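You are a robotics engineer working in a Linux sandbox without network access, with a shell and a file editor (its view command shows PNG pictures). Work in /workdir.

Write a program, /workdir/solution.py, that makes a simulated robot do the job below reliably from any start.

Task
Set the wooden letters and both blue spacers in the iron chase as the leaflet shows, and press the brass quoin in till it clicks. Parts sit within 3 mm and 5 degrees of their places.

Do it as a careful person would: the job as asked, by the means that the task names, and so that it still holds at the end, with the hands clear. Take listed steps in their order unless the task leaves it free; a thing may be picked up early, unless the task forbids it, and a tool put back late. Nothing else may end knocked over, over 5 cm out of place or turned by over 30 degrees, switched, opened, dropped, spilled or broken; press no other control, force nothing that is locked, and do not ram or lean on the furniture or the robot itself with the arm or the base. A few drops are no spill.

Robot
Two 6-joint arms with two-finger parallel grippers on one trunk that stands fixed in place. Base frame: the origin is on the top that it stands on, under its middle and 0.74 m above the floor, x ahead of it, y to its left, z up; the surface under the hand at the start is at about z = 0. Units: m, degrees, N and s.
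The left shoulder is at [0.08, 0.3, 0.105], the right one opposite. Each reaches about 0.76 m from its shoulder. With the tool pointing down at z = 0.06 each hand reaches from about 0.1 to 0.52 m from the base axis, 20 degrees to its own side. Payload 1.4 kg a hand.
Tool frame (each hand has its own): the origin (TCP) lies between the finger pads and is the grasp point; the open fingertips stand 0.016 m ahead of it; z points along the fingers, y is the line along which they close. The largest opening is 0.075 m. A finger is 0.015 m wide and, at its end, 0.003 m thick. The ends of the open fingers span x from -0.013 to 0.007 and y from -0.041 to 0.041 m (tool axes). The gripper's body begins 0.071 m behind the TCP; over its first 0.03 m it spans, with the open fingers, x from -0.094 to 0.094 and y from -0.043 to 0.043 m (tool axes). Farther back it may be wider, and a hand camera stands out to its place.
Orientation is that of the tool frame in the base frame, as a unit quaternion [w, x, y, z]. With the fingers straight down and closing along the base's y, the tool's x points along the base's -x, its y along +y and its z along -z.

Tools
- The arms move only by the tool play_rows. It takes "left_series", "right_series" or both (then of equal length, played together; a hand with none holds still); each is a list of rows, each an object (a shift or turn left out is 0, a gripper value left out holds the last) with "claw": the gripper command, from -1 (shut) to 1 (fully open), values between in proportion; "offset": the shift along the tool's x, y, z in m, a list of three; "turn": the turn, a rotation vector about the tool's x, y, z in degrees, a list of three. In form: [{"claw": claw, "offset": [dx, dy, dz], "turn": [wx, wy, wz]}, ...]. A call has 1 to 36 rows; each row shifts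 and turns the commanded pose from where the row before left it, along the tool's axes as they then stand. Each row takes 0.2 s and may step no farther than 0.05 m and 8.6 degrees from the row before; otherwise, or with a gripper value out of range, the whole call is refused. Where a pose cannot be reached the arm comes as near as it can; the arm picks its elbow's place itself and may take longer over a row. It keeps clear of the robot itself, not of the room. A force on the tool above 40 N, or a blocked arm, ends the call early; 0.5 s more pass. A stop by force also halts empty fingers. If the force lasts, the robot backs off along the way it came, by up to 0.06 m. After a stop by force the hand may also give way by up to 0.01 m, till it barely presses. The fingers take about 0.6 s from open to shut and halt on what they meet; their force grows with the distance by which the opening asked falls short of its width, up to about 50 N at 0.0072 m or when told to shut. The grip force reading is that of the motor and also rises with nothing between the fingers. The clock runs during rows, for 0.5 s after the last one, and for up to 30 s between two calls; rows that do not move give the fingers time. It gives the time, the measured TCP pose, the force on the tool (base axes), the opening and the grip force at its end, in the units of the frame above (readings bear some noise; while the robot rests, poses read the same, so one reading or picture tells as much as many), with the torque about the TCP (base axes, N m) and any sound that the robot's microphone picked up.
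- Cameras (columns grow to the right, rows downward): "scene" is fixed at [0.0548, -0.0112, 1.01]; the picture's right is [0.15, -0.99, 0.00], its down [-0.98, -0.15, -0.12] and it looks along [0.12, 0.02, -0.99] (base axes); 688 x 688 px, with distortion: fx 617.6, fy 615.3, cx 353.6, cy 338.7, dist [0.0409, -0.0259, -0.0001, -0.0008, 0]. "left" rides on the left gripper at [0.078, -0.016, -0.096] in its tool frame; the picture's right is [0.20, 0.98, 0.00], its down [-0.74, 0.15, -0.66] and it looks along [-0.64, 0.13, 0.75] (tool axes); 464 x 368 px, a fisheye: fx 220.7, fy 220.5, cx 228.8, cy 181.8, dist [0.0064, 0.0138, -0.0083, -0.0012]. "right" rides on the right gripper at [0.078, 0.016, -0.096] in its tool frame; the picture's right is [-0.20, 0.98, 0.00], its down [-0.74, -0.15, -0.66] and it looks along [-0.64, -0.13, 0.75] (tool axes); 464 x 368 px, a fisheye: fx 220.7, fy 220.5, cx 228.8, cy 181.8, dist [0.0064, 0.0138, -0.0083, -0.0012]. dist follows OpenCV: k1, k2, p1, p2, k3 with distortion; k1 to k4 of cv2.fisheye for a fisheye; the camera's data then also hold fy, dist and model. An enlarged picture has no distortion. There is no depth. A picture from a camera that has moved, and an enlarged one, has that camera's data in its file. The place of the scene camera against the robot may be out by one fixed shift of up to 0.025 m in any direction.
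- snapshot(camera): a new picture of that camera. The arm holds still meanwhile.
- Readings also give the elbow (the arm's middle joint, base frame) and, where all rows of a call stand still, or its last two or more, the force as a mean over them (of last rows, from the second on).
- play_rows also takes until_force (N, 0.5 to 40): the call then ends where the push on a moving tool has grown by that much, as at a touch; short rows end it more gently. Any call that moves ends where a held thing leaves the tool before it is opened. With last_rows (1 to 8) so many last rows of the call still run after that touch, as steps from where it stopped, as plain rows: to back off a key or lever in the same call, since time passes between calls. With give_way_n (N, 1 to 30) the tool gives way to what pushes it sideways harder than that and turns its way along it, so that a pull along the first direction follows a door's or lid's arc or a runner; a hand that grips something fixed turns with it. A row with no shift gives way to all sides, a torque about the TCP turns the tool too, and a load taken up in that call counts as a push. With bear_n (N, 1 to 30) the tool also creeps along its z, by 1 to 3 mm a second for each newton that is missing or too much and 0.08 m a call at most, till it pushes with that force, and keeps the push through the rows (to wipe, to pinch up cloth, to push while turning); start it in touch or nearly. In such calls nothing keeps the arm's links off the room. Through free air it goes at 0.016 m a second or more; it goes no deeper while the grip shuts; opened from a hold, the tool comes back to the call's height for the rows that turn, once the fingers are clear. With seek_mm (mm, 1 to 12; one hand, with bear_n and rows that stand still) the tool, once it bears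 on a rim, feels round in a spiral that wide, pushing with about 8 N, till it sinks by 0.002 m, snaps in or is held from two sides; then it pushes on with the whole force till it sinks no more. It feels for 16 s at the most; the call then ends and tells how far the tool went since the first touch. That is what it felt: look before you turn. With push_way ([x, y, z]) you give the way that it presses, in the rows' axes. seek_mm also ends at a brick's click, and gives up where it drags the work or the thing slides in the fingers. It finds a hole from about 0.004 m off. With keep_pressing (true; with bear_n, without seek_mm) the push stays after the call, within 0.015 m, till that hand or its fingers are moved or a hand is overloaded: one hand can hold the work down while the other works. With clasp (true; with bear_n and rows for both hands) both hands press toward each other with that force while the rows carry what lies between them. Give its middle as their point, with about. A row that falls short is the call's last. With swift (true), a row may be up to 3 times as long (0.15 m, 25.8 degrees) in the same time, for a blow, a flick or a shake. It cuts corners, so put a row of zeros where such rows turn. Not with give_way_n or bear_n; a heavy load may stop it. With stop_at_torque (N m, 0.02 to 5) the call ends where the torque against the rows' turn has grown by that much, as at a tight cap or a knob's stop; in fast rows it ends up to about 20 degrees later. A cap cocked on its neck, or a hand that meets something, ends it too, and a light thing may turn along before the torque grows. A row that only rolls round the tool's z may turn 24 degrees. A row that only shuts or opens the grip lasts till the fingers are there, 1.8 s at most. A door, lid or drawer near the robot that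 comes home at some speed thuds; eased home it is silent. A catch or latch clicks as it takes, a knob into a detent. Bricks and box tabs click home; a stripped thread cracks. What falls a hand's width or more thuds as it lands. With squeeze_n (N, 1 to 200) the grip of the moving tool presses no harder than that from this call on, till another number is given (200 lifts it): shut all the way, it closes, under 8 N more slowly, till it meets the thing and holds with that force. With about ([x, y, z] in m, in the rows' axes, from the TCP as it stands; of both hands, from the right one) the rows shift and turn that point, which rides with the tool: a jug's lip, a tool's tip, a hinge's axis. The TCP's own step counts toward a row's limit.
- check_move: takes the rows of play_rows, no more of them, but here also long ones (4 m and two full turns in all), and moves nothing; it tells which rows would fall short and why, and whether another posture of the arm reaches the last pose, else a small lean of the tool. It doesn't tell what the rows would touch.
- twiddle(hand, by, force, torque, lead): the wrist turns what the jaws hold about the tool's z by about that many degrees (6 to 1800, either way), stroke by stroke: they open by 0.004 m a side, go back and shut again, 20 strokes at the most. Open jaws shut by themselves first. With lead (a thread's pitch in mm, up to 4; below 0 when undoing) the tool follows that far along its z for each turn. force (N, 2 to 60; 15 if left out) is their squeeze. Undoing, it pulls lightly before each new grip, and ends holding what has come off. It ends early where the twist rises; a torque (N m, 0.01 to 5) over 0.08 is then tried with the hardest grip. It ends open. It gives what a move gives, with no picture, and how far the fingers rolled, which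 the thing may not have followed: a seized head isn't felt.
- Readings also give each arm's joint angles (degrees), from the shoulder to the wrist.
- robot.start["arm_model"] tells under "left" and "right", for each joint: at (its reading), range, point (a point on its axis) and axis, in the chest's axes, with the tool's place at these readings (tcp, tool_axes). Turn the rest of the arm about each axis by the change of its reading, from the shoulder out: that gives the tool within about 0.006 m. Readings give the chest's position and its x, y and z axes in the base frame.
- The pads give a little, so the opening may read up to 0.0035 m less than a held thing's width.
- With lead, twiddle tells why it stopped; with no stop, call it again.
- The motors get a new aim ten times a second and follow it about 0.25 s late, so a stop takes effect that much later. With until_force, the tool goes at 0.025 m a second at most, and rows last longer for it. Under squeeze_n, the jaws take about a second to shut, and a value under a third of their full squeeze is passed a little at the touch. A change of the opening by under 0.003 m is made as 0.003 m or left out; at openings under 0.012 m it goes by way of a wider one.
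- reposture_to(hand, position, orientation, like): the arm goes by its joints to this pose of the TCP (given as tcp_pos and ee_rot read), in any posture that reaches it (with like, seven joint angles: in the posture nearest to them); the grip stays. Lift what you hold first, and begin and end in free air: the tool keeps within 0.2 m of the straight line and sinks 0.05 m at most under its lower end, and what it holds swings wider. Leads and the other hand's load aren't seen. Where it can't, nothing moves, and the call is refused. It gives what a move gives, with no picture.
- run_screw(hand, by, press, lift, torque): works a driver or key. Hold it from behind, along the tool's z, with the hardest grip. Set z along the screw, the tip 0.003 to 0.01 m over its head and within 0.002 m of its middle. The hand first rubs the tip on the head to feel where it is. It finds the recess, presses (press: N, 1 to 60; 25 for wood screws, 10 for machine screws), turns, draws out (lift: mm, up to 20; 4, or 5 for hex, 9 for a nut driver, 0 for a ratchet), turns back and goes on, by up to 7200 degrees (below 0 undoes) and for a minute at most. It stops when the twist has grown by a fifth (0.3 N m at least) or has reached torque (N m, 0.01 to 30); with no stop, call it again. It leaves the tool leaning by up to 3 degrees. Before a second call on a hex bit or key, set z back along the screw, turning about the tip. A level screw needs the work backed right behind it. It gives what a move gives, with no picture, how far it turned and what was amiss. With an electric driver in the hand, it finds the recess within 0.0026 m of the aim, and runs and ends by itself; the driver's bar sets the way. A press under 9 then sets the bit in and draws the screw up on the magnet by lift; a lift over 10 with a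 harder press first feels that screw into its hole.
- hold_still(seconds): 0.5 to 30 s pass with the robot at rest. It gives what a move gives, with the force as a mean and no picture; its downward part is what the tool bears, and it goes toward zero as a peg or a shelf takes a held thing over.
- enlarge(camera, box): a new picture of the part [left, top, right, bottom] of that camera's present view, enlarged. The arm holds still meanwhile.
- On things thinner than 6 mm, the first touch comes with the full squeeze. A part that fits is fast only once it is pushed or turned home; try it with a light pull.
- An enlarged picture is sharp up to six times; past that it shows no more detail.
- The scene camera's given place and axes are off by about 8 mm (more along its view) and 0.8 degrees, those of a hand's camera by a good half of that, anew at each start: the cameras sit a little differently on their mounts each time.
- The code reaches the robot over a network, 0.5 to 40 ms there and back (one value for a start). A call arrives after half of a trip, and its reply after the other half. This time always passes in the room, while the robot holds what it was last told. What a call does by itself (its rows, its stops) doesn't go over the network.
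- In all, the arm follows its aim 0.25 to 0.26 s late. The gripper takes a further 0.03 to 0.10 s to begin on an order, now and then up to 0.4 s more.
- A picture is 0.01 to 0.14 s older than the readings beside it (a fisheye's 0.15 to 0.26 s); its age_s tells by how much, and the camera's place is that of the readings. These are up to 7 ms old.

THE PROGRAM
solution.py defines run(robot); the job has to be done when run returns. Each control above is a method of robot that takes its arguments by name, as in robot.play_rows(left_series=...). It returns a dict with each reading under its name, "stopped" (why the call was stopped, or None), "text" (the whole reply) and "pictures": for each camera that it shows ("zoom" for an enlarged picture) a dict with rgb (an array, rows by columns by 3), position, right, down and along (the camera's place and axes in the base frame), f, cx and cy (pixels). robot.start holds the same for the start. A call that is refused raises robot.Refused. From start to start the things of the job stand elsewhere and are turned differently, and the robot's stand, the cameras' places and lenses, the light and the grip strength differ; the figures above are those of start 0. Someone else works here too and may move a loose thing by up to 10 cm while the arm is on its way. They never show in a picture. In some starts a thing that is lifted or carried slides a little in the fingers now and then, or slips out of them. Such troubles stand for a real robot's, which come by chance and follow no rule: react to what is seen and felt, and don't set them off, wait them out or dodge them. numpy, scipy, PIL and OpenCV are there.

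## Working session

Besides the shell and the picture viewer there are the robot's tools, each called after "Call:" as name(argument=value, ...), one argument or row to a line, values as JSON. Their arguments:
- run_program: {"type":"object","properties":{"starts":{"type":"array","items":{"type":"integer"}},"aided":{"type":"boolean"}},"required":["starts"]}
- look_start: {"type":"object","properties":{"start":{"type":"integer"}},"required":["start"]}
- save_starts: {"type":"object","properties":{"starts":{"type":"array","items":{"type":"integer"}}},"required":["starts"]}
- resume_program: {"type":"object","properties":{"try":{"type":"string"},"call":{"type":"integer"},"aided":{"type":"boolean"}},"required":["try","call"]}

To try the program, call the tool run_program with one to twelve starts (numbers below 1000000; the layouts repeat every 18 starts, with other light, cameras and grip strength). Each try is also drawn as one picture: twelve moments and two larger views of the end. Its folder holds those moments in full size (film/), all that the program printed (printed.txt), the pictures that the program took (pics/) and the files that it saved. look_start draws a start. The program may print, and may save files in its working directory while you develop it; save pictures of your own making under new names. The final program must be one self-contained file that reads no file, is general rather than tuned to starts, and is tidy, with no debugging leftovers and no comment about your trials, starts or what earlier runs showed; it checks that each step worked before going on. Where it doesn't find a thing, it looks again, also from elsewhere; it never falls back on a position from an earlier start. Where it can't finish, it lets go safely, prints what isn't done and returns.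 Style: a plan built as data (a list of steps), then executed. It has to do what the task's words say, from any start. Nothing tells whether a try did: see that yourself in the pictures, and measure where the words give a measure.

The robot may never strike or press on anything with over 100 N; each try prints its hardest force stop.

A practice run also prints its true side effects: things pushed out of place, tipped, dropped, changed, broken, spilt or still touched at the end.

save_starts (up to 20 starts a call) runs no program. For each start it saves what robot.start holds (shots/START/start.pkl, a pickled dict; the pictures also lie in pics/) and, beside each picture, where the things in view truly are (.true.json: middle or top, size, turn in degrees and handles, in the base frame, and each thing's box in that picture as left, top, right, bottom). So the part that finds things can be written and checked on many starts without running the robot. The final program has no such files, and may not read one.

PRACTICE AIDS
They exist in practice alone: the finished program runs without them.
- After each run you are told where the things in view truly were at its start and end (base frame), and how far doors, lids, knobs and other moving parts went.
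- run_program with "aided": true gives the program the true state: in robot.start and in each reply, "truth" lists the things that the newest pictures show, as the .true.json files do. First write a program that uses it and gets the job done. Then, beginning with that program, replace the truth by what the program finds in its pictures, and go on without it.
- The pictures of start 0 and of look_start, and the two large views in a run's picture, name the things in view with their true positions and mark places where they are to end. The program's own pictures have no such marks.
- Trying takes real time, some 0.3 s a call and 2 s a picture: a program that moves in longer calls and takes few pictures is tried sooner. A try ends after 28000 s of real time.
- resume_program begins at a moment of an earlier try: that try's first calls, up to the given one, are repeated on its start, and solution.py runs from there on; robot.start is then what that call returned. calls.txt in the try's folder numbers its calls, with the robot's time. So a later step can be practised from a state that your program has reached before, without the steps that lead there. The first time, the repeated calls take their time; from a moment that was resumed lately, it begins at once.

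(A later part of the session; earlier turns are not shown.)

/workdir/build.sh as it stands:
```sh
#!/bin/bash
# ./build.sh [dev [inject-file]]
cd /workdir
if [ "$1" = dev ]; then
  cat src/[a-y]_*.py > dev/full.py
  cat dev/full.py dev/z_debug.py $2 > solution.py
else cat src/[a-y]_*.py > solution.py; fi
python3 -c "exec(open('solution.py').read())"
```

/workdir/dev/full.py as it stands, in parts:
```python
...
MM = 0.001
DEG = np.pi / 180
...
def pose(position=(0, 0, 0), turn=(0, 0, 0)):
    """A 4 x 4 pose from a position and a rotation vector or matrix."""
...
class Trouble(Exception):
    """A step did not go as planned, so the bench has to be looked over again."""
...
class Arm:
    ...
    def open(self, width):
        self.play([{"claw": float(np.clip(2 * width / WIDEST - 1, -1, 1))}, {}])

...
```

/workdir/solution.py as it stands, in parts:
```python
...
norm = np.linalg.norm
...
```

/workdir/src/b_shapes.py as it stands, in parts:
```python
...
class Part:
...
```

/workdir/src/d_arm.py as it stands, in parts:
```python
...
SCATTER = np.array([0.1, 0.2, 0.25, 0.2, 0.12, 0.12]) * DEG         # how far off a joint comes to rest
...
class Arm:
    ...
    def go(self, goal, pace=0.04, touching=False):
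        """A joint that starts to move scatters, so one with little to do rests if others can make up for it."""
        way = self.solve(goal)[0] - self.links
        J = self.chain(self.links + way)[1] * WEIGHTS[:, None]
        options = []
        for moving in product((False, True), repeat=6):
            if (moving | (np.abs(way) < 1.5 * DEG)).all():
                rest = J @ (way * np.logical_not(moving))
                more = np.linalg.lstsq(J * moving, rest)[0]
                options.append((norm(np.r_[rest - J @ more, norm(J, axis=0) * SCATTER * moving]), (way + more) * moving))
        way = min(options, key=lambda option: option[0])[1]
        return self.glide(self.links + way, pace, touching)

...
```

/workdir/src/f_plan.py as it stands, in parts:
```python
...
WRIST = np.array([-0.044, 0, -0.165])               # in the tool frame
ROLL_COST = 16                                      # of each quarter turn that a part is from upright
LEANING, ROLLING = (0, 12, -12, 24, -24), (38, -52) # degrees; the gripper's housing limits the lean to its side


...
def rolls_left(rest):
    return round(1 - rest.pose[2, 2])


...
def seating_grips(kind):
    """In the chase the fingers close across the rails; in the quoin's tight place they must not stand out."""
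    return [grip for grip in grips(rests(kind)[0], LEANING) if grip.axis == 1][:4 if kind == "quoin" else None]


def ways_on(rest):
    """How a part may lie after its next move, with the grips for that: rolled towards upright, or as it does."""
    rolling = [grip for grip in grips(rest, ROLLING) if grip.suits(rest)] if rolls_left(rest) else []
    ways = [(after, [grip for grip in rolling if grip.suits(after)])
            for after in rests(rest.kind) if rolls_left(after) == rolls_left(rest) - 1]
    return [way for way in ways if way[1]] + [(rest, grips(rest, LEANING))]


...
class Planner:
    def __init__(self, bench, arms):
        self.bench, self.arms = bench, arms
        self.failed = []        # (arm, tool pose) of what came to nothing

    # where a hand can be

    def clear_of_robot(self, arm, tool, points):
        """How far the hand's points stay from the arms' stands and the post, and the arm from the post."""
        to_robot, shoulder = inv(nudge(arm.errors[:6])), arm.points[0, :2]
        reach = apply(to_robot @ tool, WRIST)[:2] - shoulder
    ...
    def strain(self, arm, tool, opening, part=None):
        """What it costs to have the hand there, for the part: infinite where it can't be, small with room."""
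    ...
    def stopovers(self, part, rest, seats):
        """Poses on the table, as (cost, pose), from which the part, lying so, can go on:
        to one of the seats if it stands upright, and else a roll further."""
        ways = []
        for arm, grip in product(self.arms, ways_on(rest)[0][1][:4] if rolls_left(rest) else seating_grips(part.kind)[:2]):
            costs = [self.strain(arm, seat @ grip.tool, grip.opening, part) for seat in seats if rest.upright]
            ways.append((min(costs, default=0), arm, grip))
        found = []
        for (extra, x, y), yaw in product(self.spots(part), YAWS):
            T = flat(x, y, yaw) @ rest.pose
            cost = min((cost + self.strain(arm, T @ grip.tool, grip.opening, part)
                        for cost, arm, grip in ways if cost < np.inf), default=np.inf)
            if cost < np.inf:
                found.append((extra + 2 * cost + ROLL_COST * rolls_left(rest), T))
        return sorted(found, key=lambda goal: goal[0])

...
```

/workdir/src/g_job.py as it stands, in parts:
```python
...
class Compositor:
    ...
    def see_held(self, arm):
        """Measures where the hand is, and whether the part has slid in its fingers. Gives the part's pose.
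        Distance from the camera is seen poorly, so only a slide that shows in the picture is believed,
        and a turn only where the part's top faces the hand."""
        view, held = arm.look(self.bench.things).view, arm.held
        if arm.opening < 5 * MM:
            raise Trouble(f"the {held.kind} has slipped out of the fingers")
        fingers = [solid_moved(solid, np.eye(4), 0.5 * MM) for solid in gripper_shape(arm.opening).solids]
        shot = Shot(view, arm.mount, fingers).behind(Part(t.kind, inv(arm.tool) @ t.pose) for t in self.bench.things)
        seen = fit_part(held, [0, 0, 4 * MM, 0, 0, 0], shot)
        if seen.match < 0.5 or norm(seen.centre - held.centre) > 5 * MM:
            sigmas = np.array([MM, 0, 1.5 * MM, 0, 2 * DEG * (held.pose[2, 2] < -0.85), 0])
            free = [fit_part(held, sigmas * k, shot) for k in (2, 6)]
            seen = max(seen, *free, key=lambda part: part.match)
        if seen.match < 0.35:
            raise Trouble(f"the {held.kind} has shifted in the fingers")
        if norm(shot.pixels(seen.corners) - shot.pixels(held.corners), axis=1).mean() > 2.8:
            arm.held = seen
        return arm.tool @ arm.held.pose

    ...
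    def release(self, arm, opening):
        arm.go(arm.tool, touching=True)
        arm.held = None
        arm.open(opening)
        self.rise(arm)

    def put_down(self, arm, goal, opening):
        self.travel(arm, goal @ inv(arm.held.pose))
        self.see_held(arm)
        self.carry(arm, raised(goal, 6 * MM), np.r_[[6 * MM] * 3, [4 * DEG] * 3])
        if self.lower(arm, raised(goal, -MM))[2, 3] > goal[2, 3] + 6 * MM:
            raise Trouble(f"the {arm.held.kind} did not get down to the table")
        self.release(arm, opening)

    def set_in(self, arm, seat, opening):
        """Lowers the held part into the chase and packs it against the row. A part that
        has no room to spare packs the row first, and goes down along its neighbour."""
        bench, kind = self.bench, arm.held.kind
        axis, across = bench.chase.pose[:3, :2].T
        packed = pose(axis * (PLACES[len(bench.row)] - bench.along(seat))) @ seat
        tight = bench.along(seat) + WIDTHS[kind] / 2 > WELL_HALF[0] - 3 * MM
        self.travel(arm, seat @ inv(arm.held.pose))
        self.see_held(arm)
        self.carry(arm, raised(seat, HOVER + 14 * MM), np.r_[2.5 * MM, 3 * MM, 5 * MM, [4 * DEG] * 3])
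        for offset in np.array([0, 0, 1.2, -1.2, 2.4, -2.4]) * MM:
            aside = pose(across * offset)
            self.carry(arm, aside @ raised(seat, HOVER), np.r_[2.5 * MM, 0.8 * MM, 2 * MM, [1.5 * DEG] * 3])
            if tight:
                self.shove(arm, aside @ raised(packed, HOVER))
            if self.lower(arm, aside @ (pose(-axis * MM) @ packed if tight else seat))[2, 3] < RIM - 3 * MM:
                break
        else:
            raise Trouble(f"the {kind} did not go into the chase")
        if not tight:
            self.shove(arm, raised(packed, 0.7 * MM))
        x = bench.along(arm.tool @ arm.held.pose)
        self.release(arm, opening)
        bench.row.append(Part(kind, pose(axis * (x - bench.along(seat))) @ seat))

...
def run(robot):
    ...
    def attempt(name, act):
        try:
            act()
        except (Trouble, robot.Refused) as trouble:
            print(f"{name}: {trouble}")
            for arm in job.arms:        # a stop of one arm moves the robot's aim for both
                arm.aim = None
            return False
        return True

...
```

```bash
cd /workdir && cp -r src /tmp/src_v4 && python3 - <<'EOF'
import re
def sub(path, old, new):
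    s = open(path).read()
    assert s.count(old) == 1, (path, old, s.count(old))
    open(path, 'w').write(s.replace(old, new))

sub('src/f_plan.py', """ROLL_COST = 16                                      # of each quarter turn that a part is from upright
LEANING, ROLLING = (0, 12, -12, 24, -24), (38, -52) # degrees; the gripper's housing limits the lean to its side
""", """ROLL_COST = 20                                      # of each quarter turn that a part is from upright
LEANING = 0, 12, -12, 24, -24                       # degrees
ROLLING = 38, -52                                   # the gripper's housing limits the lean to its side
""")
sub('src/f_plan.py', """        self.failed = []        # (arm, tool pose) of what came to nothing
""", """        self.failed = []        # (arm, tool pose) of what came to nothing
        self.stops = []         # the stages at which parts were put down on the table

    def stage(self, part):
        \"\"\"How far the job has got when the part lies so. To come to the same stage again gains nothing.\"\"\"
        return len(self.bench.row), part.kind, rolls_left(part)
""")
sub('src/f_plan.py', """        ways = []
        for arm, grip in product(self.arms, ways_on(rest)[0][1][:4] if rolls_left(rest) else seating_grips(part.kind)[:2]):
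            costs = [self.strain(arm, seat @ grip.tool, grip.opening, part) for seat in seats if rest.upright]
            ways.append((min(costs, default=0), arm, grip))
        found = []
""", """        next_grips = seating_grips(part.kind)[:2] if rest.upright else ways_on(rest)[0][1][:4]
        delay = ROLL_COST * rolls_left(rest) + 8 * self.stops.count(self.stage(rest))
        ways, found = [], []
        for arm, grip in product(self.arms, next_grips):
            costs = [self.strain(arm, seat @ grip.tool, grip.opening, part) for seat in seats if rest.upright]
            ways.append((min(costs, default=0), arm, grip))
""")
sub('src/f_plan.py', "found.append((extra + 2 * cost + ROLL_COST * rolls_left(rest), T))", "found.append((delay + extra + 2 * cost, T))")
sub('src/g_job.py', """            raise Trouble(f"the {arm.held.kind} did not get down to the table")
        self.release(arm, opening)
""", """            raise Trouble(f"the {arm.held.kind} did not get down to the table")
        self.planner.stops.append(self.planner.stage(Part(arm.held.kind, goal)))
        self.release(arm, opening)
""")
sub('src/g_job.py', """        Distance from the camera is seen poorly, so only a slide that shows in the picture is believed,
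        and a turn only where the part's top faces the hand.\"\"\"""", """        Distance from the camera is seen poorly, so only a slide that shows in the picture is believed,
        and one across the fingers, or a turn, only where the part's top faces the hand.\"\"\"""")
sub('src/g_job.py', """            sigmas = np.array([MM, 0, 1.5 * MM, 0, 2 * DEG * (held.pose[2, 2] < -0.85), 0])
""", """            facing = held.pose[2, 2] < -0.85
            sigmas = np.array([facing * MM, 0, 1.5 * MM, 0, facing * 2 * DEG, 0])
""")
sub('src/g_job.py', "np.array([0, 0, 1.2, -1.2, 2.4, -2.4]) * MM", "np.array([0, 0, 1.2, -1.2, 0.6, -0.6, 2.4, -2.4]) * MM")
EOF
awk 'length > 120 {print FILENAME": "FNR": "length}' src/*.py; cat dev/z_debug.py dev/inj_drop.py dev/sum.sh
```

```text
src/d_arm.py: 200: 121


# ---- development hooks
import time, pickle, traceback
np.set_printoptions(precision=2,suppress=True,linewidth=200)
U6=np.r_[[1000]*3,[1/DEG]*3];DBG=dict(n=0,pic=0,t=0,last=None,truth=None,job=None,shift=np.zeros(3))
REC=dict(glides=[],looks=[],zooms=[],held=[],calls=[])
Part.middle=property(lambda s:s.corners.mean(0))
_fit=fit
def fit(*a):
    r=DBG['fit']=_fit(*a);return r
def _kind(name): return 'spacer' if 'spacer' in name else 'quoin' if 'quoin' in name else name[7].upper() if 'letter' in name else None
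def say(*a): print(f"[{DBG['n']:3d} {DBG['t']:5.1f} p{DBG['pic']}]",*a,file=LOG,flush=True)
LOG=open("dbg.txt","w")
class Spy:
    def __init__(s,r): s._r=r;s.start=r.start;s.Refused=r.Refused
    def __getattr__(s,name):
        def call(**k):
            try:r=getattr(s._r,name)(**k)
            except s.Refused as e:
                say('REFUSED',name,e);raise
            DBG['n']+=1;DBG['t']=r.get('time_s',DBG['t']);DBG['last']=r
            if name in('snapshot','enlarge'):
                DBG['pic']+=1
                if 'truth' in r:DBG['truth']=r['truth']
            else:REC['calls'].append((DBG['n'],name,{a:b for a,b in r.items() if a not in('pictures','text','truth')}))
            odd=[l for l in r['text'].split('\n') if not l.startswith(('time_s','left_','right_','chest','left joints','right joints'))]
            if name not in('snapshot','enlarge') and (odd or r['stopped']):say('NOTE',name,r['stopped'],odd,)
            return r
        return call
def wrapm(cls,name,after=None,before=None):
    old=getattr(cls,name)
    def new(s,*a,**k):
        b=before(s,*a,**k) if before else None
        r=old(s,*a,**k)
        if after:after(s,r,b,*a,**k)
        return r
    setattr(cls,name,new)
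def _truths():
    t=DBG['truth'];t=t['things'] if isinstance(t,dict) else t
    return [x for x in t or [] if _kind(x['name'])]
def _true(p):
    c=[x for x in _truths() if _kind(x['name'])==p.kind]
    if not c:return ''
    x=min(c,key=lambda x:norm(p.middle-DBG['shift']-x['centre']))
    return f"TRUE err {(p.middle-DBG['shift']-x['centre'])*1000} yaw {wrap(2*(yaw_of(p.pose)-x['yaw']*DEG))/2/DEG:.1f} tilt {x['tilt']}"
def _meta(v):return {k:x for k,x in v.picture.items() if k!='rgb'}
def _pl(ps):return [(p.kind,p.pose.copy()) for p in ps]
def _loc(s,r,b,things,*a,**k):
    view=r.view;r=DBG['fit'].match
    say('  locate',s.side[0],round(r,2),gap(b[0],s.tool)*U6)
    REC['looks'].append(dict(n=DBG['n'],pic=DBG['pic'],meta=_meta(view),side=s.side,mount=s.mount,tool=s.tool,tool0=b[0],errors0=b[1],cov0=b[2],links=s.links,opening=s.opening,held=s.held and _pl([s.held])[0],things=_pl(things),truth=_truths(),match=r,shift=DBG['shift']))
wrapm(Arm,'look',_loc,lambda s,*a,**k:(s.tool,s.errors,s.cov))
wrapm(Arm,'glide',lambda s,r,b,q,*a,**k:REC['glides'].append(dict(n=DBG['n'],side=s.side,q=q,links0=b[0],motors0=b[1],aim0=b[2],aim=s.aim,motors=s.motors,F=r[s.side+'_contact_force'],M=r[s.side+'_moment'],pace=a,read=s.read)),lambda s,*a,**k:(s.links,s.motors,s.aim))
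wrapm(Arm,'go',lambda s,r,b,g,*a,**k:say('  go',s.side[0],g[:3,3]*1000,'miss',gap(g,s.tool)*U6,'F',r[s.side+'_contact_force']))
wrapm(Arm,'open',lambda s,r,b,w:say('  open',round(w*1000,1),s.opening*1000,DBG['last'][s.side+'_grip_force']))
def _held(s,r,b,arm,*a,**k):
    r=arm.tool@arm.held.pose;T=inv(s.bench.chase.pose)@r;say('  held',arm.held.kind,round(arm.held.match,2),'slid',gap(b,arm.held.pose)*U6,'in chase',T[:3,3]*1000,rotvec(T@flat(0,0,-np.pi*round(yaw_of(T)/np.pi)))/DEG,_true(Part(arm.held.kind,r)))
wrapm(Compositor,'see_held',_held,lambda s,arm,*a,**k:arm.held.pose)
wrapm(Compositor,'see',lambda s,r,b,arm,p,*a,**k:say('  see',p.kind,gap(b,p.pose)*U6),lambda s,arm,p,*a,**k:p.pose)
def _move(s,m,b):
    i=len(s.bench.row);say('PLAN',i,m.part.kind,'direct' if m.into_chase else 'stopover',m.arm.side,'cost',round(m.cost,2),round(m.grip.cost,2),'w',round(m.grip.width*1000),'from',m.part.pose[:3,3]*1000,round(yaw_of(m.part.pose)/DEG),'to',m.goal[:3,3]*1000,round(yaw_of(m.goal)/DEG),'up',m.part.pose[2,:3].round(1),m.goal[2,:3].round(1),'t',round(time.time()-b,1))
wrapm(Planner,'next_move',_move,lambda s:time.time())
wrapm(Planner,'route',lambda s,r,b,*a:r and say('  via',len(r)))
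wrapm(Arm,'push',lambda s,r,b,d:say('  push',s.side[0],d*1000,'F',r[s.side+'_contact_force']))
wrapm(Bench,'zoom',lambda s,r,b,*a:REC['zooms'].append(dict(n=DBG['n'],pic=DBG['pic'],meta=_meta(r.view),camera=r.camera,things=_pl(s.things) if s.chase else [],truth=_truths())))
wrapm(Bench,'overview',lambda s,r,b,*a:(DBG.update(all=_truths()),REC['zooms'].append(dict(n=DBG['n'],pic=DBG['pic'],meta=_meta(s.top.shot.view),camera=s.top.shot.camera,things=_pl(s.things) if s.chase else [],truth=_truths(),overview=True))))
def _survey(s,r,b,*a,**k):
    say('SURVEY loose',[(p.kind,round(float(p.match),2)) for p in s.loose],'odd',[[(g.kind,round(float(rating(g)),2)) for g in o[1]] for o in s.odd]);say('  row',[(p.kind,round(float(p.match),2),*((inv(s.chase.pose)@p.pose)[:2,3]*1000-[-108.9+1000*(sum(WIDTHS[k] for k in ROW[:i])+WIDTHS[p.kind]/2),0]).round(1).tolist()) for i,p in enumerate(s.row)])
    T=DBG.get('all')
    if T and not DBG['shift'].any():
        d=[p.middle-x['centre'] for p in s.loose for x in T if _kind(x['name'])==p.kind and norm(p.middle-x['centre'])<0.05 and norm(p.middle-s.chase.pose[:3,3])<0.2]
        DBG['shift']=np.r_[np.median(d,0)[:2],0];say('shift',DBG['shift']*1000,'chase',s.chase.pose[:3,3]*1000,yaw_of(s.chase.pose)/DEG)
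    if T:
        odd=[(x['name'],x['centre'],x['yaw'],x['tilt']) for x in T if x['tilt'] or not any(p.kind==_kind(x['name']) and norm(p.middle-DBG['shift']-x['centre'])<0.008 for p in s.things[1:])]
        if odd:say('  UNSEEN',odd)
wrapm(Bench,'survey',_survey)
def _exam(s,r,b,guesses,shots):
    say('EXAMINE',len(shots),[(p.kind,round(float(p.match),2),round(float(p.paint),2),p.pose[2,:3].round(2).tolist(),_true(p)) for p in s.parts if p not in b])
    REC.setdefault('exams',[]).append(dict(n=DBG['n'],guesses=_pl(guesses),shots=[(x.view.picture,x.camera,x.solids) for x in shots],truth=_truths(),shift=DBG['shift'],chase=s.chase.pose))
wrapm(Bench,'examine',_exam,lambda s,*a:s.parts)
#INJECT
_Trouble_init=Trouble.__init__
def _ti(s,*a): _Trouble_init(s,*a);say('TROUBLE',*a)
Trouble.__init__=_ti
_run=run
def run(robot):
    t=time.time()
    try:_run(Spy(robot))
    except Exception:print(traceback.format_exc());say(traceback.format_exc())
    import resource;say('END',round(time.time()-t),round(time.process_time()),'MB',resource.getrusage(0).ru_maxrss>>10)
    pickle.dump(REC,open('rec.pkl','wb'))
_sh=Compositor.see_held;INJ=dict(n=0,rng=None,moves=0)
def _see_held(s,arm):
    r=_sh(s,arm)
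    if INJ['rng'] is None:INJ['rng']=np.random.default_rng(int(abs(s.bench.chase.pose[:2,3].sum())*1e6))
    g=INJ['rng']
    if INJ['n']<4 and arm.tool[2,3]>0.055 and arm.tool[2,2]<-0.85 and g.random()<0.16:
        INJ['n']+=1
        for _ in range(50):
            T=pose((*g.uniform(-0.03,0.03,2),0))@arm.tool;T[2,3]=g.uniform(0.075,0.1)
            T=T@pose(turn=(g.uniform(-40,40)*DEG,g.uniform(-55,38)*DEG,0))
            if s.planner.strain(arm,T,0.06)<2:break
        else:T=arm.tool
        arm.go(T);arm.open(arm.opening+0.015)
        say('INJECT drop',arm.held.kind,T[:3,3]*1000)
        raise Trouble('dropped')
    return r
Compositor.see_held=_see_held
#!/bin/bash
# dev/sum.sh 019
for d in /workdir/runs/$1_start*; do echo "== $d"; grep -hE "UNSEEN|TROUBLE|EXAMINE|INJECT|Traceback|NOTE|REFUSED|UNSEEN|END|Error|stopover|roll|aside" $d/dbg.txt | cut -c1-${2:-220}; grep -h "  row" $d/dbg.txt | tail -1 | cut -c1-400; tail -1 $d/printed.txt | cut -c1-200; done
```

```bash
cd /workdir && python3 - <<'EOF'
def sub(path, old, new):
    s = open(path).read()
    assert s.count(old) == 1, (path, old, s.count(old))
    open(path, 'w').write(s.replace(old, new))
sub('src/d_arm.py', """                options.append((norm(np.r_[rest - J @ more, norm(J, axis=0) * SCATTER * moving]), (way + more) * moving))
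""", """                error = norm(np.r_[rest - J @ more, norm(J, axis=0) * SCATTER * moving])
                options.append((error, (way + more) * moving))
""")
sub('src/g_job.py', "except (Trouble, robot.Refused) as trouble:", "except (Trouble, robot.Refused, ValueError) as trouble:     # a fit to too little raises the last")
EOF
./build.sh && awk 'length > 120 {print FILENAME": "FNR": "length}' solution.py; python3 - <<'EOF'
import ast,re,collections
src=open('/workdir/solution.py').read()
t=ast.parse(src)
names=collections.Counter(re.findall(r'[A-Za-z_]\w*',src))
defs=[]
for n in ast.walk(t):
    if isinstance(n,(ast.FunctionDef,ast.ClassDef)):defs.append(n.name)
    if isinstance(n,ast.Name) and isinstance(n.ctx,ast.Store):defs.append(n.id)
    if isinstance(n,ast.Attribute) and isinstance(n.ctx,ast.Store):defs.append(n.attr)
    if isinstance(n,ast.alias):defs.append(n.asname or n.name)
    if isinstance(n,ast.arg):defs.append(n.arg)
print(sorted({d for d in defs if names[d]<2}))
EOF
./build.sh dev dev/inj_drop.py
```

```text
['__add__', '__getitem__', '__len__', 'run', 'wrap']
```

Call:
run_program(
  starts=[11,2,4,8,13,16],
  aided=true,
)

```text
start 11: the program ran to its end; ended at 986 s after 522 calls; force stops 0; side effects: none; picture: runs/029_start11/film.png
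truly, at the start (base frame, m): blue spacer middle [0.185, 0.051, 0.01], turned 34.0 degrees; letter e block middle [0.203, 0.117, 0.012], turned 74.0 degrees; letter l block middle [0.141, -0.189, 0.012], turned -159.0 degrees; letter i block middle [0.421, 0.094, 0.012], turned -134.0 degrees; letter g block middle [0.366, 0.128, 0.012], turned -21.0 degrees; letter a block middle [0.226, -0.191, 0.012], turned 160.0 degrees; letter r block middle [0.149, -0.081, 0.012], turned 34.0 degrees; letter f block middle [0.378, 0.226, 0.012], turned -173.0 degrees; blue spacer middle [0.312, -0.212, 0.01], turned 157.0 degrees; spring quoin middle [0.288, -0.367, 0.01], turned -46.0 degrees; paper fence middle [0.427, 0.31, 0.008], turned -90.0 degrees; thumb nut middle [0.342, 0.305, 0.008], turned -90.0 degrees; bearing block middle [0.348, 0.37, 0.018], turned -88.0 degrees; bearing cap middle [0.442, 0.37, 0.008], turned -93.0 degrees; bearing block middle [0.348, 0.43, 0.018], turned -88.0 degrees; thumb nut middle [0.257, 0.305, 0.008], turned -90.0 degrees
truly, at the end (base frame, m): blue spacer middle [0.277, 0.078, 0.016], turned -90.0 degrees; letter e block middle [0.277, 0.056, 0.018], turned -90.0 degrees; letter l block middle [0.277, 0.035, 0.018], turned -90.0 degrees; letter i block middle [0.188, 0.058, 0.006], turned 60.0 degrees; letter g block middle [0.366, 0.128, 0.012], turned -21.0 degrees; letter a block middle [0.226, -0.191, 0.012], turned 160.0 degrees; letter r block middle [0.149, -0.081, 0.012], turned 34.0 degrees; letter f block middle [0.378, 0.226, 0.012], turned -173.0 degrees; blue spacer middle [0.312, -0.212, 0.01], turned 157.0 degrees; spring quoin middle [0.288, -0.367, 0.01], turned -46.0 degrees; bearing block middle [0.256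, 0.43, 0.018], turned -92.0 degrees; bearing block middle [0.256, 0.37, 0.018], turned -92.0 degrees; bearing block middle [0.348, 0.43, 0.018], turned -88.0 degrees; bearing block middle [0.348, 0.37, 0.018], turned -88.0 degrees; thumb nut middle [0.257, 0.305, 0.008], turned -90.0 degrees; bearing cap middle [0.442, 0.43, 0.008], turned -93.0 degrees
set the I in place 4: dropped
set the I in place 4: the I is not where it was
set the I in place 4: the I is not where it was
set the I in place 4: the I is not where it was
set the I in place 4: the I is not where it was
set the I in place 4: dropped
Not done: set the I in place 4, set the G in place 5, set the A in place 6, set the R in place 7, set the F in place 8, set the spacer in place 9, set the quoin in place 10, press the quoin in

start 2: the program ran to its end; ended at 810 s after 472 calls; force stops 0; side effects: none; picture: runs/029_start2/film.png
truly, at the start (base frame, m): blue spacer middle [0.373, 0.196, 0.01], turned -157.0 degrees; letter e block middle [0.387, 0.138, 0.012], turned 46.0 degrees; letter l block middle [0.357, -0.338, 0.012], turned 175.0 degrees; letter i block middle [0.387, -0.158, 0.012], turned -57.0 degrees; letter g block middle [0.208, 0.218, 0.012], turned 66.0 degrees; letter a block middle [0.174, -0.021, 0.012], turned 54.0 degrees; letter r block middle [0.24, -0.28, 0.012], turned -79.0 degrees; letter f block middle [0.371, 0.046, 0.012], turned 168.0 degrees; blue spacer middle [0.364, -0.06, 0.01], turned 146.0 degrees; spring quoin middle [0.264, -0.206, 0.01], turned -73.0 degrees; paper fence middle [0.427, 0.31, 0.008], turned -90.0 degrees; thumb nut middle [0.342, 0.305, 0.008], turned -90.0 degrees; bearing block middle [0.348, 0.37, 0.018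], turned -88.0 degrees; bearing cap middle [0.442, 0.37, 0.008], turned -93.0 degrees; bearing block middle [0.348, 0.43, 0.018], turned -88.0 degrees; thumb nut middle [0.257, 0.305, 0.008], turned -90.0 degrees
truly, at the end (base frame, m): blue spacer middle [0.277, 0.078, 0.016], turned 90.0 degrees; letter e block middle [0.277, 0.056, 0.018], turned -90.0 degrees; letter l block middle [0.111, 0.027, 0.01], turned -152.0 degrees; letter i block middle [0.387, -0.158, 0.012], turned -57.0 degrees; letter g block middle [0.208, 0.218, 0.012], turned 66.0 degrees; letter a block middle [0.174, -0.021, 0.012], turned 54.0 degrees; letter r block middle [0.24, -0.279, 0.012], turned -76.0 degrees; letter f block middle [0.371, 0.046, 0.012], turned 168.0 degrees; blue spacer middle [0.364, -0.06, 0.01], turned 146.0 degrees; spring quoin middle [0.264, -0.206, 0.01], turned -73.0 degrees; bearing block middle [0.256, 0.43, 0.018], turned -92.0 degrees; bearing block middle [0.256, 0.37, 0.018], turned -92.0 degrees; bearing block middle [0.348, 0.43, 0.018], turned -88.0 degrees; bearing block middle [0.348, 0.37, 0.018], turned -88.0 degrees; thumb nut middle [0.257, 0.305, 0.008], turned -90.0 degrees; bearing cap middle [0.442, 0.43, 0.008], turned -93.0 degrees
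set the L in place 3: dropped
set the L in place 3: the right hand did not get to its place
set the L in place 3: dropped
set the L in place 3: the L was not found
set the L in place 3: dropped
set the L in place 3: dropped
Not done: set the L in place 3, set the I in place 4, set the G in place 5, set the A in place 6, set the R in place 7, set the F in place 8, set the spacer in place 9, set the quoin in place 10, press the quoin in

start 4: the program ran to its end; ended at 502 s after 288 calls; force stops 0; side effects: none; picture: runs/029_start4/film.png
truly, at the start (base frame, m): blue spacer middle [0.309, -0.024, 0.01], turned 151.0 degrees; letter e block middle [0.454, 0.184, 0.012], turned 64.0 degrees; letter l block middle [0.13, 0.082, 0.012], turned -93.0 degrees; letter i block middle [0.123, -0.159, 0.012], turned 105.0 degrees; letter g block middle [0.296, 0.154, 0.012], turned -143.0 degrees; letter a block middle [0.201, -0.257, 0.012], turned 3.0 degrees; letter r block middle [0.306, -0.154, 0.012], turned -74.0 degrees; letter f block middle [0.104, 0.004, 0.012], turned -50.0 degrees; blue spacer middle [0.333, -0.233, 0.01], turned 62.0 degrees; spring quoin middle [0.377, -0.096, 0.01], turned -91.0 degrees; bearing cap middle [0.392, 0.32, 0.008], turned -93.0 degrees; paper fence middle [0.377, 0.26, 0.008], turned -90.0 degrees; bearing cap middle [0.392, 0.38, 0.008], turned -93.0 degrees; bearing block middle [0.298, 0.32, 0.018], turned -88.0 degrees; thumb nut middle [0.292, 0.255, 0.008], turned -90.0 degrees; bearing block middle [0.298, 0.38, 0.018], turned -88.0 degrees
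truly, at the end (base frame, m): blue spacer middle [0.227, 0.028, 0.016], turned 90.0 degrees; letter e block middle [0.227, 0.006, 0.018], turned -90.0 degrees; letter l block middle [0.039, 0.175, 0.012], turned -147.0 degrees; letter i block middle [0.123, -0.159, 0.012], turned 105.0 degrees; letter g block middle [0.298, 0.161, 0.012], turned -133.0 degrees; letter a block middle [0.201, -0.257, 0.012], turned 3.0 degrees; letter r block middle [0.306, -0.154, 0.012], turned -74.0 degrees; letter f block middle [0.104, 0.004, 0.012], turned -50.0 degrees; blue spacer middle [0.333, -0.233, 0.01], turned 62.0 degrees; spring quoin middle [0.377, -0.096, 0.01], turned -91.0 degrees; bearing block middle [0.206, 0.38, 0.018], turned -92.0 degrees; bearing block middle [0.298, 0.38, 0.018], turned -88.0 degrees; bearing block middle [0.206, 0.32, 0.018], turned -92.0 degrees; bearing block middle [0.298, 0.32, 0.018], turned -88.0 degrees; bearing cap middle [0.392, 0.38, 0.008], turned -93.0 degrees; thumb nut middle [0.207, 0.255, 0.008], turned -90.0 degrees
set the E in place 2: dropped
set the E in place 2: dropped
set the L in place 3: dropped
set the L in place 3: no grip was found on the L
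set the L in place 3: no grip was found on the L
set the L in place 3: no grip was found on the L
set the L in place 3: no grip was found on the L
set the L in place 3: no grip was found on the L
set the L in place 3: no grip was found on the L
set the L in place 3: no grip was found on the L
set the L in place 3: no grip was found on the L
set the L in place 3: no grip was found on the L
set the L in place 3: no grip was found on the L
set the L in place 3: no grip was found on the L
set the L in place 3: no grip was found on the L
set the L in place 3: no grip was found on the L
set the L in place 3: no grip was found on the L
Not done: set the L in place 3, set the I in place 4, set the G in place 5, set the A in place 6, set the R in place 7, set the F in place 8, set the spacer in place 9, set the quoin in place 10, press the quoin in

start 8: the program ran to its end; ended at 633 s after 393 calls; force stops 0; side effects: none; picture: runs/029_start8/film.png
truly, at the start (base frame, m): blue spacer middle [0.088, 0.1, 0.01], turned 138.0 degrees; letter e block middle [0.458, 0.308, 0.012], turned 72.0 degrees; letter l block middle [0.381, -0.203, 0.012], turned 80.0 degrees; letter i block middle [0.193, -0.084, 0.012], turned 30.0 degrees; letter g block middle [0.341, 0.187, 0.012], turned -44.0 degrees; letter a block middle [0.194, 0.168, 0.012], turned 129.0 degrees; letter r block middle [0.198, -0.022, 0.012], turned 111.0 degrees; letter f block middle [0.263, 0.223, 0.012], turned 135.0 degrees; blue spacer middle [0.262, -0.197, 0.01], turned 6.0 degrees; spring quoin middle [0.377, -0.297, 0.01], turned -20.0 degrees; paper fence middle [0.427, 0.36, 0.008], turned -90.0 degrees; thumb nut middle [0.342, 0.355, 0.008], turned -90.0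 degrees; bearing block middle [0.348, 0.42, 0.018], turned -88.0 degrees; bearing cap middle [0.442, 0.42, 0.008], turned -93.0 degrees; thumb nut middle [0.257, 0.355, 0.008], turned -90.0 degrees; bearing block middle [0.256, 0.42, 0.018], turned -92.0 degrees
truly, at the end (base frame, m): blue spacer middle [0.277, 0.128, 0.016], turned 90.0 degrees; letter e block middle [0.277, 0.106, 0.018], turned -91.0 degrees; letter l block middle [0.277, 0.085, 0.018], turned -90.0 degrees; letter i block middle [0.277, 0.064, 0.018], turned -89.0 degrees; letter g block middle [0.66, 0.245, 0.012], turned -42.0 degrees; letter a block middle [0.194, 0.168, 0.012], turned 129.0 degrees; letter r block middle [0.198, -0.022, 0.012], turned 111.0 degrees; letter f block middle [0.263, 0.223, 0.012], turned 135.0 degrees; blue spacer middle [0.262, -0.197, 0.01], turned 6.0 degrees; spring quoin middle [0.377, -0.297, 0.01], turned -20.0 degrees; bearing block middle [0.256, 0.48, 0.018], turned -92.0 degrees; bearing block middle [0.256, 0.42, 0.018], turned -92.0 degrees; bearing block middle [0.348, 0.48, 0.018], turned -88.0 degrees; bearing block middle [0.348, 0.42, 0.018], turned -88.0 degrees; thumb nut middle [0.257, 0.355, 0.008], turned -90.0 degrees; thumb nut middle [0.342, 0.355, 0.008], turned -90.0 degrees
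set the I in place 4: dropped
set the G in place 5: dropped
set the G in place 5: dropped
set the G in place 5: no grip was found on the G
set the G in place 5: no grip was found on the G
set the G in place 5: no grip was found on the G
set the G in place 5: no grip was found on the G
set the G in place 5: no grip was found on the G
set the G in place 5: no grip was found on the G
set the G in place 5: no grip was found on the G
set the G in place 5: no grip was found on the G
set the G in place 5: no grip was found on the G
set the G in place 5: no grip was found on the G
set the G in place 5: no grip was found on the G
set the G in place 5: no grip was found on the G
set the G in place 5: no grip was found on the G
set the G in place 5: no grip was found on the G
Not done: set the G in place 5, set the A in place 6, set the R in place 7, set the F in place 8, set the spacer in place 9, set the quoin in place 10, press the quoin in

start 13: the program ran to its end; ended at 1016 s after 621 calls; force stops 0; side effects: none; picture: runs/029_start13/film.png
truly, at the start (base frame, m): blue spacer middle [0.193, 0.041, 0.01], turned 143.0 degrees; letter e block middle [0.467, 0.09, 0.012], turned -20.0 degrees; letter l block middle [0.212, -0.171, 0.012], turned 3.0 degrees; letter i block middle [0.212, -0.011, 0.012], turned 114.0 degrees; letter g block middle [0.455, 0.241, 0.012], turned -27.0 degrees; letter a block middle [0.138, 0.198, 0.012], turned 105.0 degrees; letter r block middle [0.417, -0.026, 0.012], turned 68.0 degrees; letter f block middle [0.337, 0.141, 0.012], turned 174.0 degrees; blue spacer middle [0.254, -0.208, 0.01], turned 15.0 degrees; spring quoin middle [0.363, 0.047, 0.01], turned 78.0 degrees; paper fence middle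 [0.427, 0.46, 0.008], turned -90.0 degrees; thumb nut middle [0.342, 0.455, 0.008], turned -90.0 degrees; thumb nut middle [0.257, 0.455, 0.008], turned -90.0 degrees; bearing block middle [0.348, 0.52, 0.018], turned -88.0 degrees; bearing cap middle [0.442, 0.52, 0.008], turned -93.0 degrees; leaflet middle [0.613, 0.124, 0.133], turned -92.0 degrees
truly, at the end (base frame, m): blue spacer middle [0.277, 0.228, 0.016], turned -90.0 degrees; letter e block middle [0.277, 0.206, 0.018], turned -90.0 degrees; letter l block middle [0.277, 0.186, 0.018], turned -90.0 degrees; letter i block middle [0.277, 0.17, 0.018], turned 90.0 degrees; letter g block middle [0.277, 0.15, 0.018], turned -90.0 degrees; letter a block middle [0.277, 0.122, 0.018], turned -90.0 degrees; letter r block middle [0.277, 0.095, 0.018], turned -90.0 degrees; letter f block middle [0.277, 0.074, 0.018], turned -90.0 degrees; blue spacer middle [0.277, 0.054, 0.016], turned 90.0 degrees; spring quoin middle [0.277, 0.031, 0.016], turned 90.0 degrees; bearing block middle [0.256, 0.52, 0.018], turned -92.0 degrees; thumb nut middle [0.257, 0.455, 0.008], turned -90.0 degrees; bearing block middle [0.348, 0.52, 0.018], turned -88.0 degrees; thumb nut middle [0.342, 0.455, 0.008], turned -90.0 degrees; bearing cap middle [0.442, 0.52, 0.008], turned -93.0 degrees; paper fence middle [0.427, 0.46, 0.008], turned -90.0 degrees
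set the L in place 3: dropped
set the L in place 3: dropped
set the L in place 3: dropped
set the L in place 3: dropped
Done.

start 16: the program ran to its end; ended at 1643 s after 906 calls; force stops 0; side effects: none; picture: runs/029_start16/film.png
truly, at the start (base frame, m): blue spacer middle [0.253, 0.225, 0.01], turned -74.0 degrees; letter e block middle [0.21, 0.091, 0.012], turned 145.0 degrees; letter l block middle [0.268, -0.232, 0.012], turned -151.0 degrees; letter i block middle [0.193, -0.056, 0.012], turned 99.0 degrees; letter g block middle [0.356, 0.157, 0.012], turned 24.0 degrees; letter a block middle [0.333, -0.226, 0.012], turned -55.0 degrees; letter r block middle [0.189, -0.153, 0.012], turned 102.0 degrees; letter f block middle [0.328, 0.292, 0.012], turned -142.0 degrees; blue spacer middle [0.372, 0.062, 0.01], turned 171.0 degrees; spring quoin middle [0.291, -0.154, 0.01], turned 55.0 degrees; paper fence middle [0.427, 0.36, 0.008], turned -90.0 degrees; thumb nut middle [0.342, 0.355, 0.008], turned -90.0 degrees; bearing block middle [0.348, 0.42, 0.018], turned -88.0 degrees; bearing cap middle [0.442, 0.42, 0.008], turned -93.0 degrees; thumb nut middle [0.257, 0.355, 0.008], turned -90.0 degrees; bearing block middle [0.256, 0.42, 0.018], turned -92.0 degrees
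truly, at the end (base frame, m): blue spacer middle [0.277, -0.046, 0.016], turned -90.0 degrees; letter e block middle [0.277, 0.106, 0.018], turned -90.0 degrees; letter l block middle [0.277, 0.086, 0.018], turned -90.0 degrees; letter i block middle [0.277, 0.07, 0.018], turned 90.0 degrees; letter g block middle [0.277, 0.05, 0.018], turned -90.0 degrees; letter a block middle [0.277, 0.022, 0.018], turned -90.0 degrees; letter r block middle [0.277, -0.005, 0.018], turned -90.0 degrees; letter f block middle [0.277, -0.026, 0.018], turned -90.0 degrees; blue spacer middle [0.277, 0.128, 0.016], turned 90.0 degrees; spring quoin middle [0.277, -0.069, 0.016], turned 89.0 degrees; bearing block middle [0.256, 0.48, 0.018], turned -92.0 degrees; bearing block middle [0.256, 0.42, 0.018], turned -92.0 degrees; bearing block middle [0.348, 0.48, 0.018], turned -88.0 degrees; bearing block middle [0.348, 0.42, 0.018], turned -88.0 degrees; thumb nut middle [0.257, 0.355, 0.008], turned -90.0 degrees; thumb nut middle [0.342, 0.355, 0.008], turned -90.0 degrees
set the L in place 3: dropped
set the L in place 3: the L has shifted in the fingers
set the L in place 3: dropped
set the G in place 5: dropped
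set the G in place 5: the left arm stopped: out of reach
set the F in place 8: dropped
Done.
```

```bash
cd /workdir && for s in 11 2; do d=runs/029_start$s; echo "== $s"; grep -hE "UNSEEN|TROUBLE|EXAMINE|INJECT|Traceback|NOTE|REFUSED|END|Error|PLAN" $d/dbg.txt | cut -c1-230; done
```

```text
== 11
[ 55  72.5 p37] PLAN 0 spacer direct left cost 0.0 0.0 w 36 from [185.86  60.59   0.  ] 35 to [277.51  83.52   6.  ] -90 up [0. 0. 1.] [0. 0. 1.] t 0.1
[ 91 124.0 p52] PLAN 1 E direct left cost 0.59 0.56 w 36 from [202.48 127.08   0.  ] 75 to [277.73  56.75   6.  ] -90 up [0. 0. 1.] [0. 0. 1.] t 0.1
[123 173.5 p65] PLAN 2 L stopover left cost 11.1 3.65 w 36 from [ 143.71 -180.23    0.  ] -159 to [182.  40.   0.] 150 up [0. 0. 1.] [0. 0. 1.] t 2.9
[153 221.6 p77] PLAN 2 L direct right cost 0.0 0.0 w 36 from [182.23  40.65   0.  ] 150 to [277.87  39.37   6.  ] -90 up [0. 0. 1.] [0. 0. 1.] t 0.1
[195 281.7 p95] PLAN 3 I direct left cost 0.0 0.0 w 36 from [421.15 105.75   0.  ] 46 to [277.99  25.05   6.  ] 90 up [0. 0. 1.] [0. 0. 1.] t 0.1
[212 310.2 p101] INJECT drop I [301.23  16.78  78.33]
[212 310.2 p101] TROUBLE dropped
[220 320.4 p105]   UNSEEN [('letter i block', [0.349, 0.042, 0.006], 36.0, 90)]
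[237 357.2 p109] EXAMINE 5 [('I', 0.75, 0.33, [-1.0, 0.04, -0.01], 'TRUE err [-0.35  1.68 -0.22] yaw -50.5 tilt 90')]
[241 370.7 p111]   UNSEEN [('letter i block', [0.349, 0.042, 0.006], 36.0, 90)]
[241 370.7 p111] PLAN 3 I stopover left cost 20.15 13.16 w 36 from [360.44  50.51   5.88] 165 to [186.  94.   0.] -120 up [-1.  0. -0.] [0. 0. 1.] t 9.3
[247 388.4 p113] TROUBLE the I is not where it was
[256 400.3 p117]   UNSEEN [('letter i block', [0.349, 0.042, 0.006], 36.0, 90)]
[273 436.9 p121] EXAMINE 5 [('I', 0.75, 0.31, [1.0, -0.04, -0.01], 'TRUE err [-0.36  1.69 -0.21] yaw -50.5 tilt 90')]
[277 450.3 p123]   UNSEEN [('letter i block', [0.349, 0.042, 0.006], 36.0, 90)]
[277 450.3 p123] PLAN 3 I stopover right cost 20.51 13.16 w 36 from [360.43  50.52   5.86] -15 to [372. -40.   0.] -90 up [ 1. -0. -0.] [0. 0. 1.] t 6.2
[283 467.8 p125] TROUBLE the I is not where it was
[292 480.4 p129]   UNSEEN [('letter i block', [0.349, 0.042, 0.006], 36.0, 90)]
[309 516.8 p133] EXAMINE 5 [('I', 0.76, 0.33, [-1.0, 0.03, -0.01], 'TRUE err [-0.39  1.68 -0.13] yaw -50.7 tilt 90')]
[313 530.3 p135]   UNSEEN [('letter i block', [0.349, 0.042, 0.006], 36.0, 90)]
[313 530.3 p135] PLAN 3 I stopover left cost 23.21 13.16 w 36 from [360.4   50.51   5.94] 165 to [186.  94.   0.] -120 up [-1.  0. -0.] [0. 0. 1.] t 7.5
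[319 547.8 p137] TROUBLE the I is not where it was
[328 559.7 p141]   UNSEEN [('letter i block', [0.349, 0.042, 0.006], 36.0, 90)]
[345 596.1 p145] EXAMINE 5 [('I', 0.77, 0.33, [-1.0, 0.03, -0.01], 'TRUE err [-0.32  1.67 -0.29] yaw -50.6 tilt 90')]
[349 609.3 p147]   UNSEEN [('letter i block', [0.349, 0.042, 0.006], 36.0, 90)]
[349 609.3 p147] PLAN 3 I stopover right cost 24.79 13.16 w 36 from [360.47  50.51   5.79] 165 to [372. -40.   0.] 90 up [-1.  0. -0.] [0. 0. 1.] t 7.8
[355 627.1 p149] TROUBLE the I is not where it was
[364 639.8 p153]   UNSEEN [('letter i block', [0.349, 0.042, 0.006], 36.0, 90)]
[381 676.2 p157] EXAMINE 5 [('I', 0.75, 0.32, [-1.0, 0.04, -0.01], 'TRUE err [-0.31  1.66 -0.35] yaw -50.6 tilt 90')]
[385 689.5 p159]   UNSEEN [('letter i block', [0.349, 0.042, 0.006], 36.0, 90)]
[385 689.5 p159] PLAN 3 I stopover left cost 32.08 0.0 w 23 from [360.48  50.49   5.72] 165 to [181.    85.34   5.9 ] 60 up [-1.  0. -0.] [-1.  0.  0.] t 7.4
[398 718.7 p163] INJECT drop I [323.18  57.62  85.7 ]
[398 718.7 p163] TROUBLE dropped
[406 729.3 p167]   UNSEEN [('letter i block', [0.329, 0.013, 0.006], -10.0, 90)]
[420 761.3 p170] EXAMINE 4 [('I', 0.68, 0.0, [1.0, -0.02, -0.08], 'TRUE err [ 2.33  0.37 -0.41] yaw 2.0 tilt 90')]
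[424 771.6 p172]   UNSEEN [('letter i block', [0.329, 0.013, 0.006], -10.0, 90)]
[424 771.6 p172] PLAN 3 I stopover right cost 32.39 0.0 w 36 from [320.97  25.26   6.47] 172 to [181.    57.34   5.9 ] -120 up [ 1.  -0.  -0.1] [1. 0. 0.] t 5.2
[450 815.5 p183]   UNSEEN [('letter i block', [0.187, 0.058, 0.006], 60.0, 90)]
[469 866.9 p187] EXAMINE 5 [('I', 0.81, 0.36, [1.0, -0.0, -0.03], 'TRUE err [-0.47 -0.75 -0.15] yaw 0.5 tilt 90')]
[473 878.9 p189]   UNSEEN [('letter i block', [0.187, 0.058, 0.006], 60.0, 90)]
[473 878.9 p189] PLAN 3 I stopover right cost 39.56 0.0 w 36 from [181.77  57.42   6.19] -120 to [181.    57.34   5.9 ] -120 up [ 1. -0. -0.] [1. 0. 0.] t 5.3
[499 921.9 p200]   UNSEEN [('letter i block', [0.188, 0.058, 0.006], 60.0, 90)]
[518 973.6 p204] EXAMINE 5 [('I', 0.8, 0.34, [1.0, -0.0, -0.03], 'TRUE err [-0.57  0.18 -0.1 ] yaw 0.3 tilt 90')]
[522 985.8 p206]   UNSEEN [('letter i block', [0.188, 0.058, 0.006], 60.0, 90)]
[522 985.8 p206] END 690 107 MB 260
== 2
[ 53  69.1 p35] PLAN 0 spacer direct left cost 0.0 0.0 w 36 from [382.21 201.89   0.  ] 23 to [287.47  77.86   6.  ] -89 up [0. 0. 1.] [0. 0. 1.] t 0.1
[ 93 122.8 p52] PLAN 1 E direct left cost 0.0 0.0 w 36 from [397.01 145.11   0.  ] 47 to [287.8   55.71   6.  ] -89 up [0. 0. 1.] [0. 0. 1.] t 0.0
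[125 170.7 p65] PLAN 2 L direct right cost 0.0 0.0 w 36 from [ 374.08 -332.76    0.  ] 176 to [288.1   35.15   6.  ] -89 up [0. 0. 1.] [0. 0. 1.] t 0.1
[138 191.0 p69] INJECT drop L [ 359.14 -336.85   77.47]
[138 191.0 p69] TROUBLE dropped
[146 198.7 p73]   UNSEEN [('letter l block', [0.343, -0.376, 0.01], -41.0, 90)]
[153 213.6 p75] EXAMINE 3 [('L', 0.66, 0.4, [-1.0, -0.0, -0.05], 'TRUE err [ 5.16 -0.08 -0.24] yaw -12.7 tilt 90')]
[157 222.6 p77]   UNSEEN [('letter l block', [0.343, -0.376, 0.01], -41.0, 90)]
[157 222.6 p77] PLAN 2 L stopover right cost 21.65 8.24 w 36 from [ 367.25 -379.42   10.34] 126 to [196.  64.   0.] 60 up [-1.  -0.  -0.1] [0. 0. 1.] t 4.1
[173 250.0 p84] TROUBLE the right hand did not get to its place
[181 263.3 p87]   UNSEEN [('letter l block', [0.343, -0.376, 0.01], -41.0, 90)]
[192 287.6 p92]   UNSEEN [('letter l block', [0.343, -0.376, 0.01], -41.0, 90)]
[192 287.6 p92] PLAN 2 L stopover right cost 23.34 0.0 w 23 from [ 368.28 -380.5    10.34] 126 to [151.    53.34   9.85] 60 up [-1.  -0.  -0.1] [-1.  0.  0.] t 4.3
[205 312.4 p96] INJECT drop L [ 345.1  -354.45   82.3 ]
[205 312.4 p96] TROUBLE dropped
[213 321.2 p100]   UNSEEN [('letter l block', [0.384, -0.402, 0.01], -163.0, 90)]
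[223 343.3 p103] EXAMINE 4 []
[223 343.3 p103] TROUBLE the L was not found
[230 353.2 p107]   UNSEEN [('letter l block', [0.402, -0.304, 0.01], -112.0, 90)]
[240 374.3 p110] EXAMINE 4 [('L', 0.77, 0.35, [1.0, -0.0, -0.02], 'TRUE err [ 4.51 -0.09 -0.11] yaw 2.6 tilt 90')]
[244 384.8 p112]   UNSEEN [('letter l block', [0.402, -0.304, 0.01], -112.0, 90)]
[244 384.8 p112] PLAN 2 L stopover right cost 10.02 6.44 w 36 from [ 422.65 -287.54   10.08] 71 to [196.  64.   0.] -90 up [ 1. -0. -0.] [0. 0. 1.] t 4.3
[271 435.2 p122] PLAN 2 L direct left cost 0.0 0.0 w 36 from [197.21  70.72   0.  ] -90 to [288.1   35.25   6.  ] -89 up [0. 0. 1.] [0. 0. 1.] t 0.0
[289 461.0 p128] INJECT drop L [288.79  41.24  99.46]
[289 461.0 p128] TROUBLE dropped
[297 470.7 p132]   UNSEEN [('letter l block', [0.28, 0.03, 0.023], -91.0, 19)]
[311 501.9 p135] EXAMINE 4 [('L', 0.61, 0.43, [-0.02, 0.32, 0.95], 'TRUE err [-1.77 -0.48 -0.53] yaw 0.4 tilt 19')]
[315 512.9 p137]   UNSEEN [('letter l block', [0.28, 0.03, 0.023], -91.0, 19)]
[315 512.9 p137] PLAN 2 L stopover right cost 11.41 2.4 w 36 from [294.2   35.51  11.67] -91 to [196.  64.   0.] 0 up [-0.   0.3  0.9] [0. 0. 1.] t 1.8
[330 537.3 p142] INJECT drop L [268.97  17.99  86.85]
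[330 537.3 p142] TROUBLE dropped
[338 547.4 p146]   UNSEEN [('letter l block', [0.265, 0.018, 0.023], 180.0, 90)]
[352 578.5 p149] EXAMINE 4 [('L', 0.42, 0.02, [-0.92, -0.39, -0.06], 'TRUE err [-1.4  -2.36  1.11] yaw 71.9 tilt 90')]
[356 589.9 p151]   UNSEEN [('letter l block', [0.265, 0.018, 0.023], 180.0, 90)]
[356 589.9 p151] PLAN 2 L stopover right cost 24.59 0.0 w 23 from [274.88  32.78  24.73] -108 to [109.34 -57.     9.85] -30 up [-0.9 -0.4 -0.1] [-1.  0.  0.] t 5.3
[386 635.5 p164]   UNSEEN [('letter l block', [0.109, -0.063, 0.01], 150.0, 90)]
[399 668.3 p167] EXAMINE 4 [('L', 0.75, 0.17, [-1.0, 0.01, -0.03], 'TRUE err [-0.5  -2.97 -0.15] yaw 1.9 tilt 90')]
[403 680.7 p169]   UNSEEN [('letter l block', [0.109, -0.063, 0.01], 150.0, 90)]
[403 680.7 p169] PLAN 2 L stopover left cost 30.57 0.0 w 23 from [110.83 -54.66  10.15] -28 to [111.34  27.     9.85] 30 up [-1.  0. -0.] [-1.  0.  0.] t 5.4
[429 724.3 p180]   UNSEEN [('letter l block', [0.111, 0.029, 0.01], -151.0, 90)]
[442 758.3 p183] EXAMINE 4 [('L', 0.68, -0.01, [-0.99, 0.01, -0.1], 'TRUE err [-1.75 -2.55  0.1 ] yaw 1.7 tilt 90')]
[446 769.2 p185]   UNSEEN [('letter l block', [0.111, 0.029, 0.01], -151.0, 90)]
[446 769.2 p185] PLAN 2 L stopover left cost 38.38 0.0 w 23 from [111.73  26.62  11.27] 31 to [111.34  27.     9.85] 30 up [-1.   0.  -0.1] [-1.  0.  0.] t 4.0
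[472 809.6 p196]   UNSEEN [('letter l block', [0.111, 0.027, 0.01], -152.0, 90)]
[472 809.6 p196] END 594 77 MB 250
```

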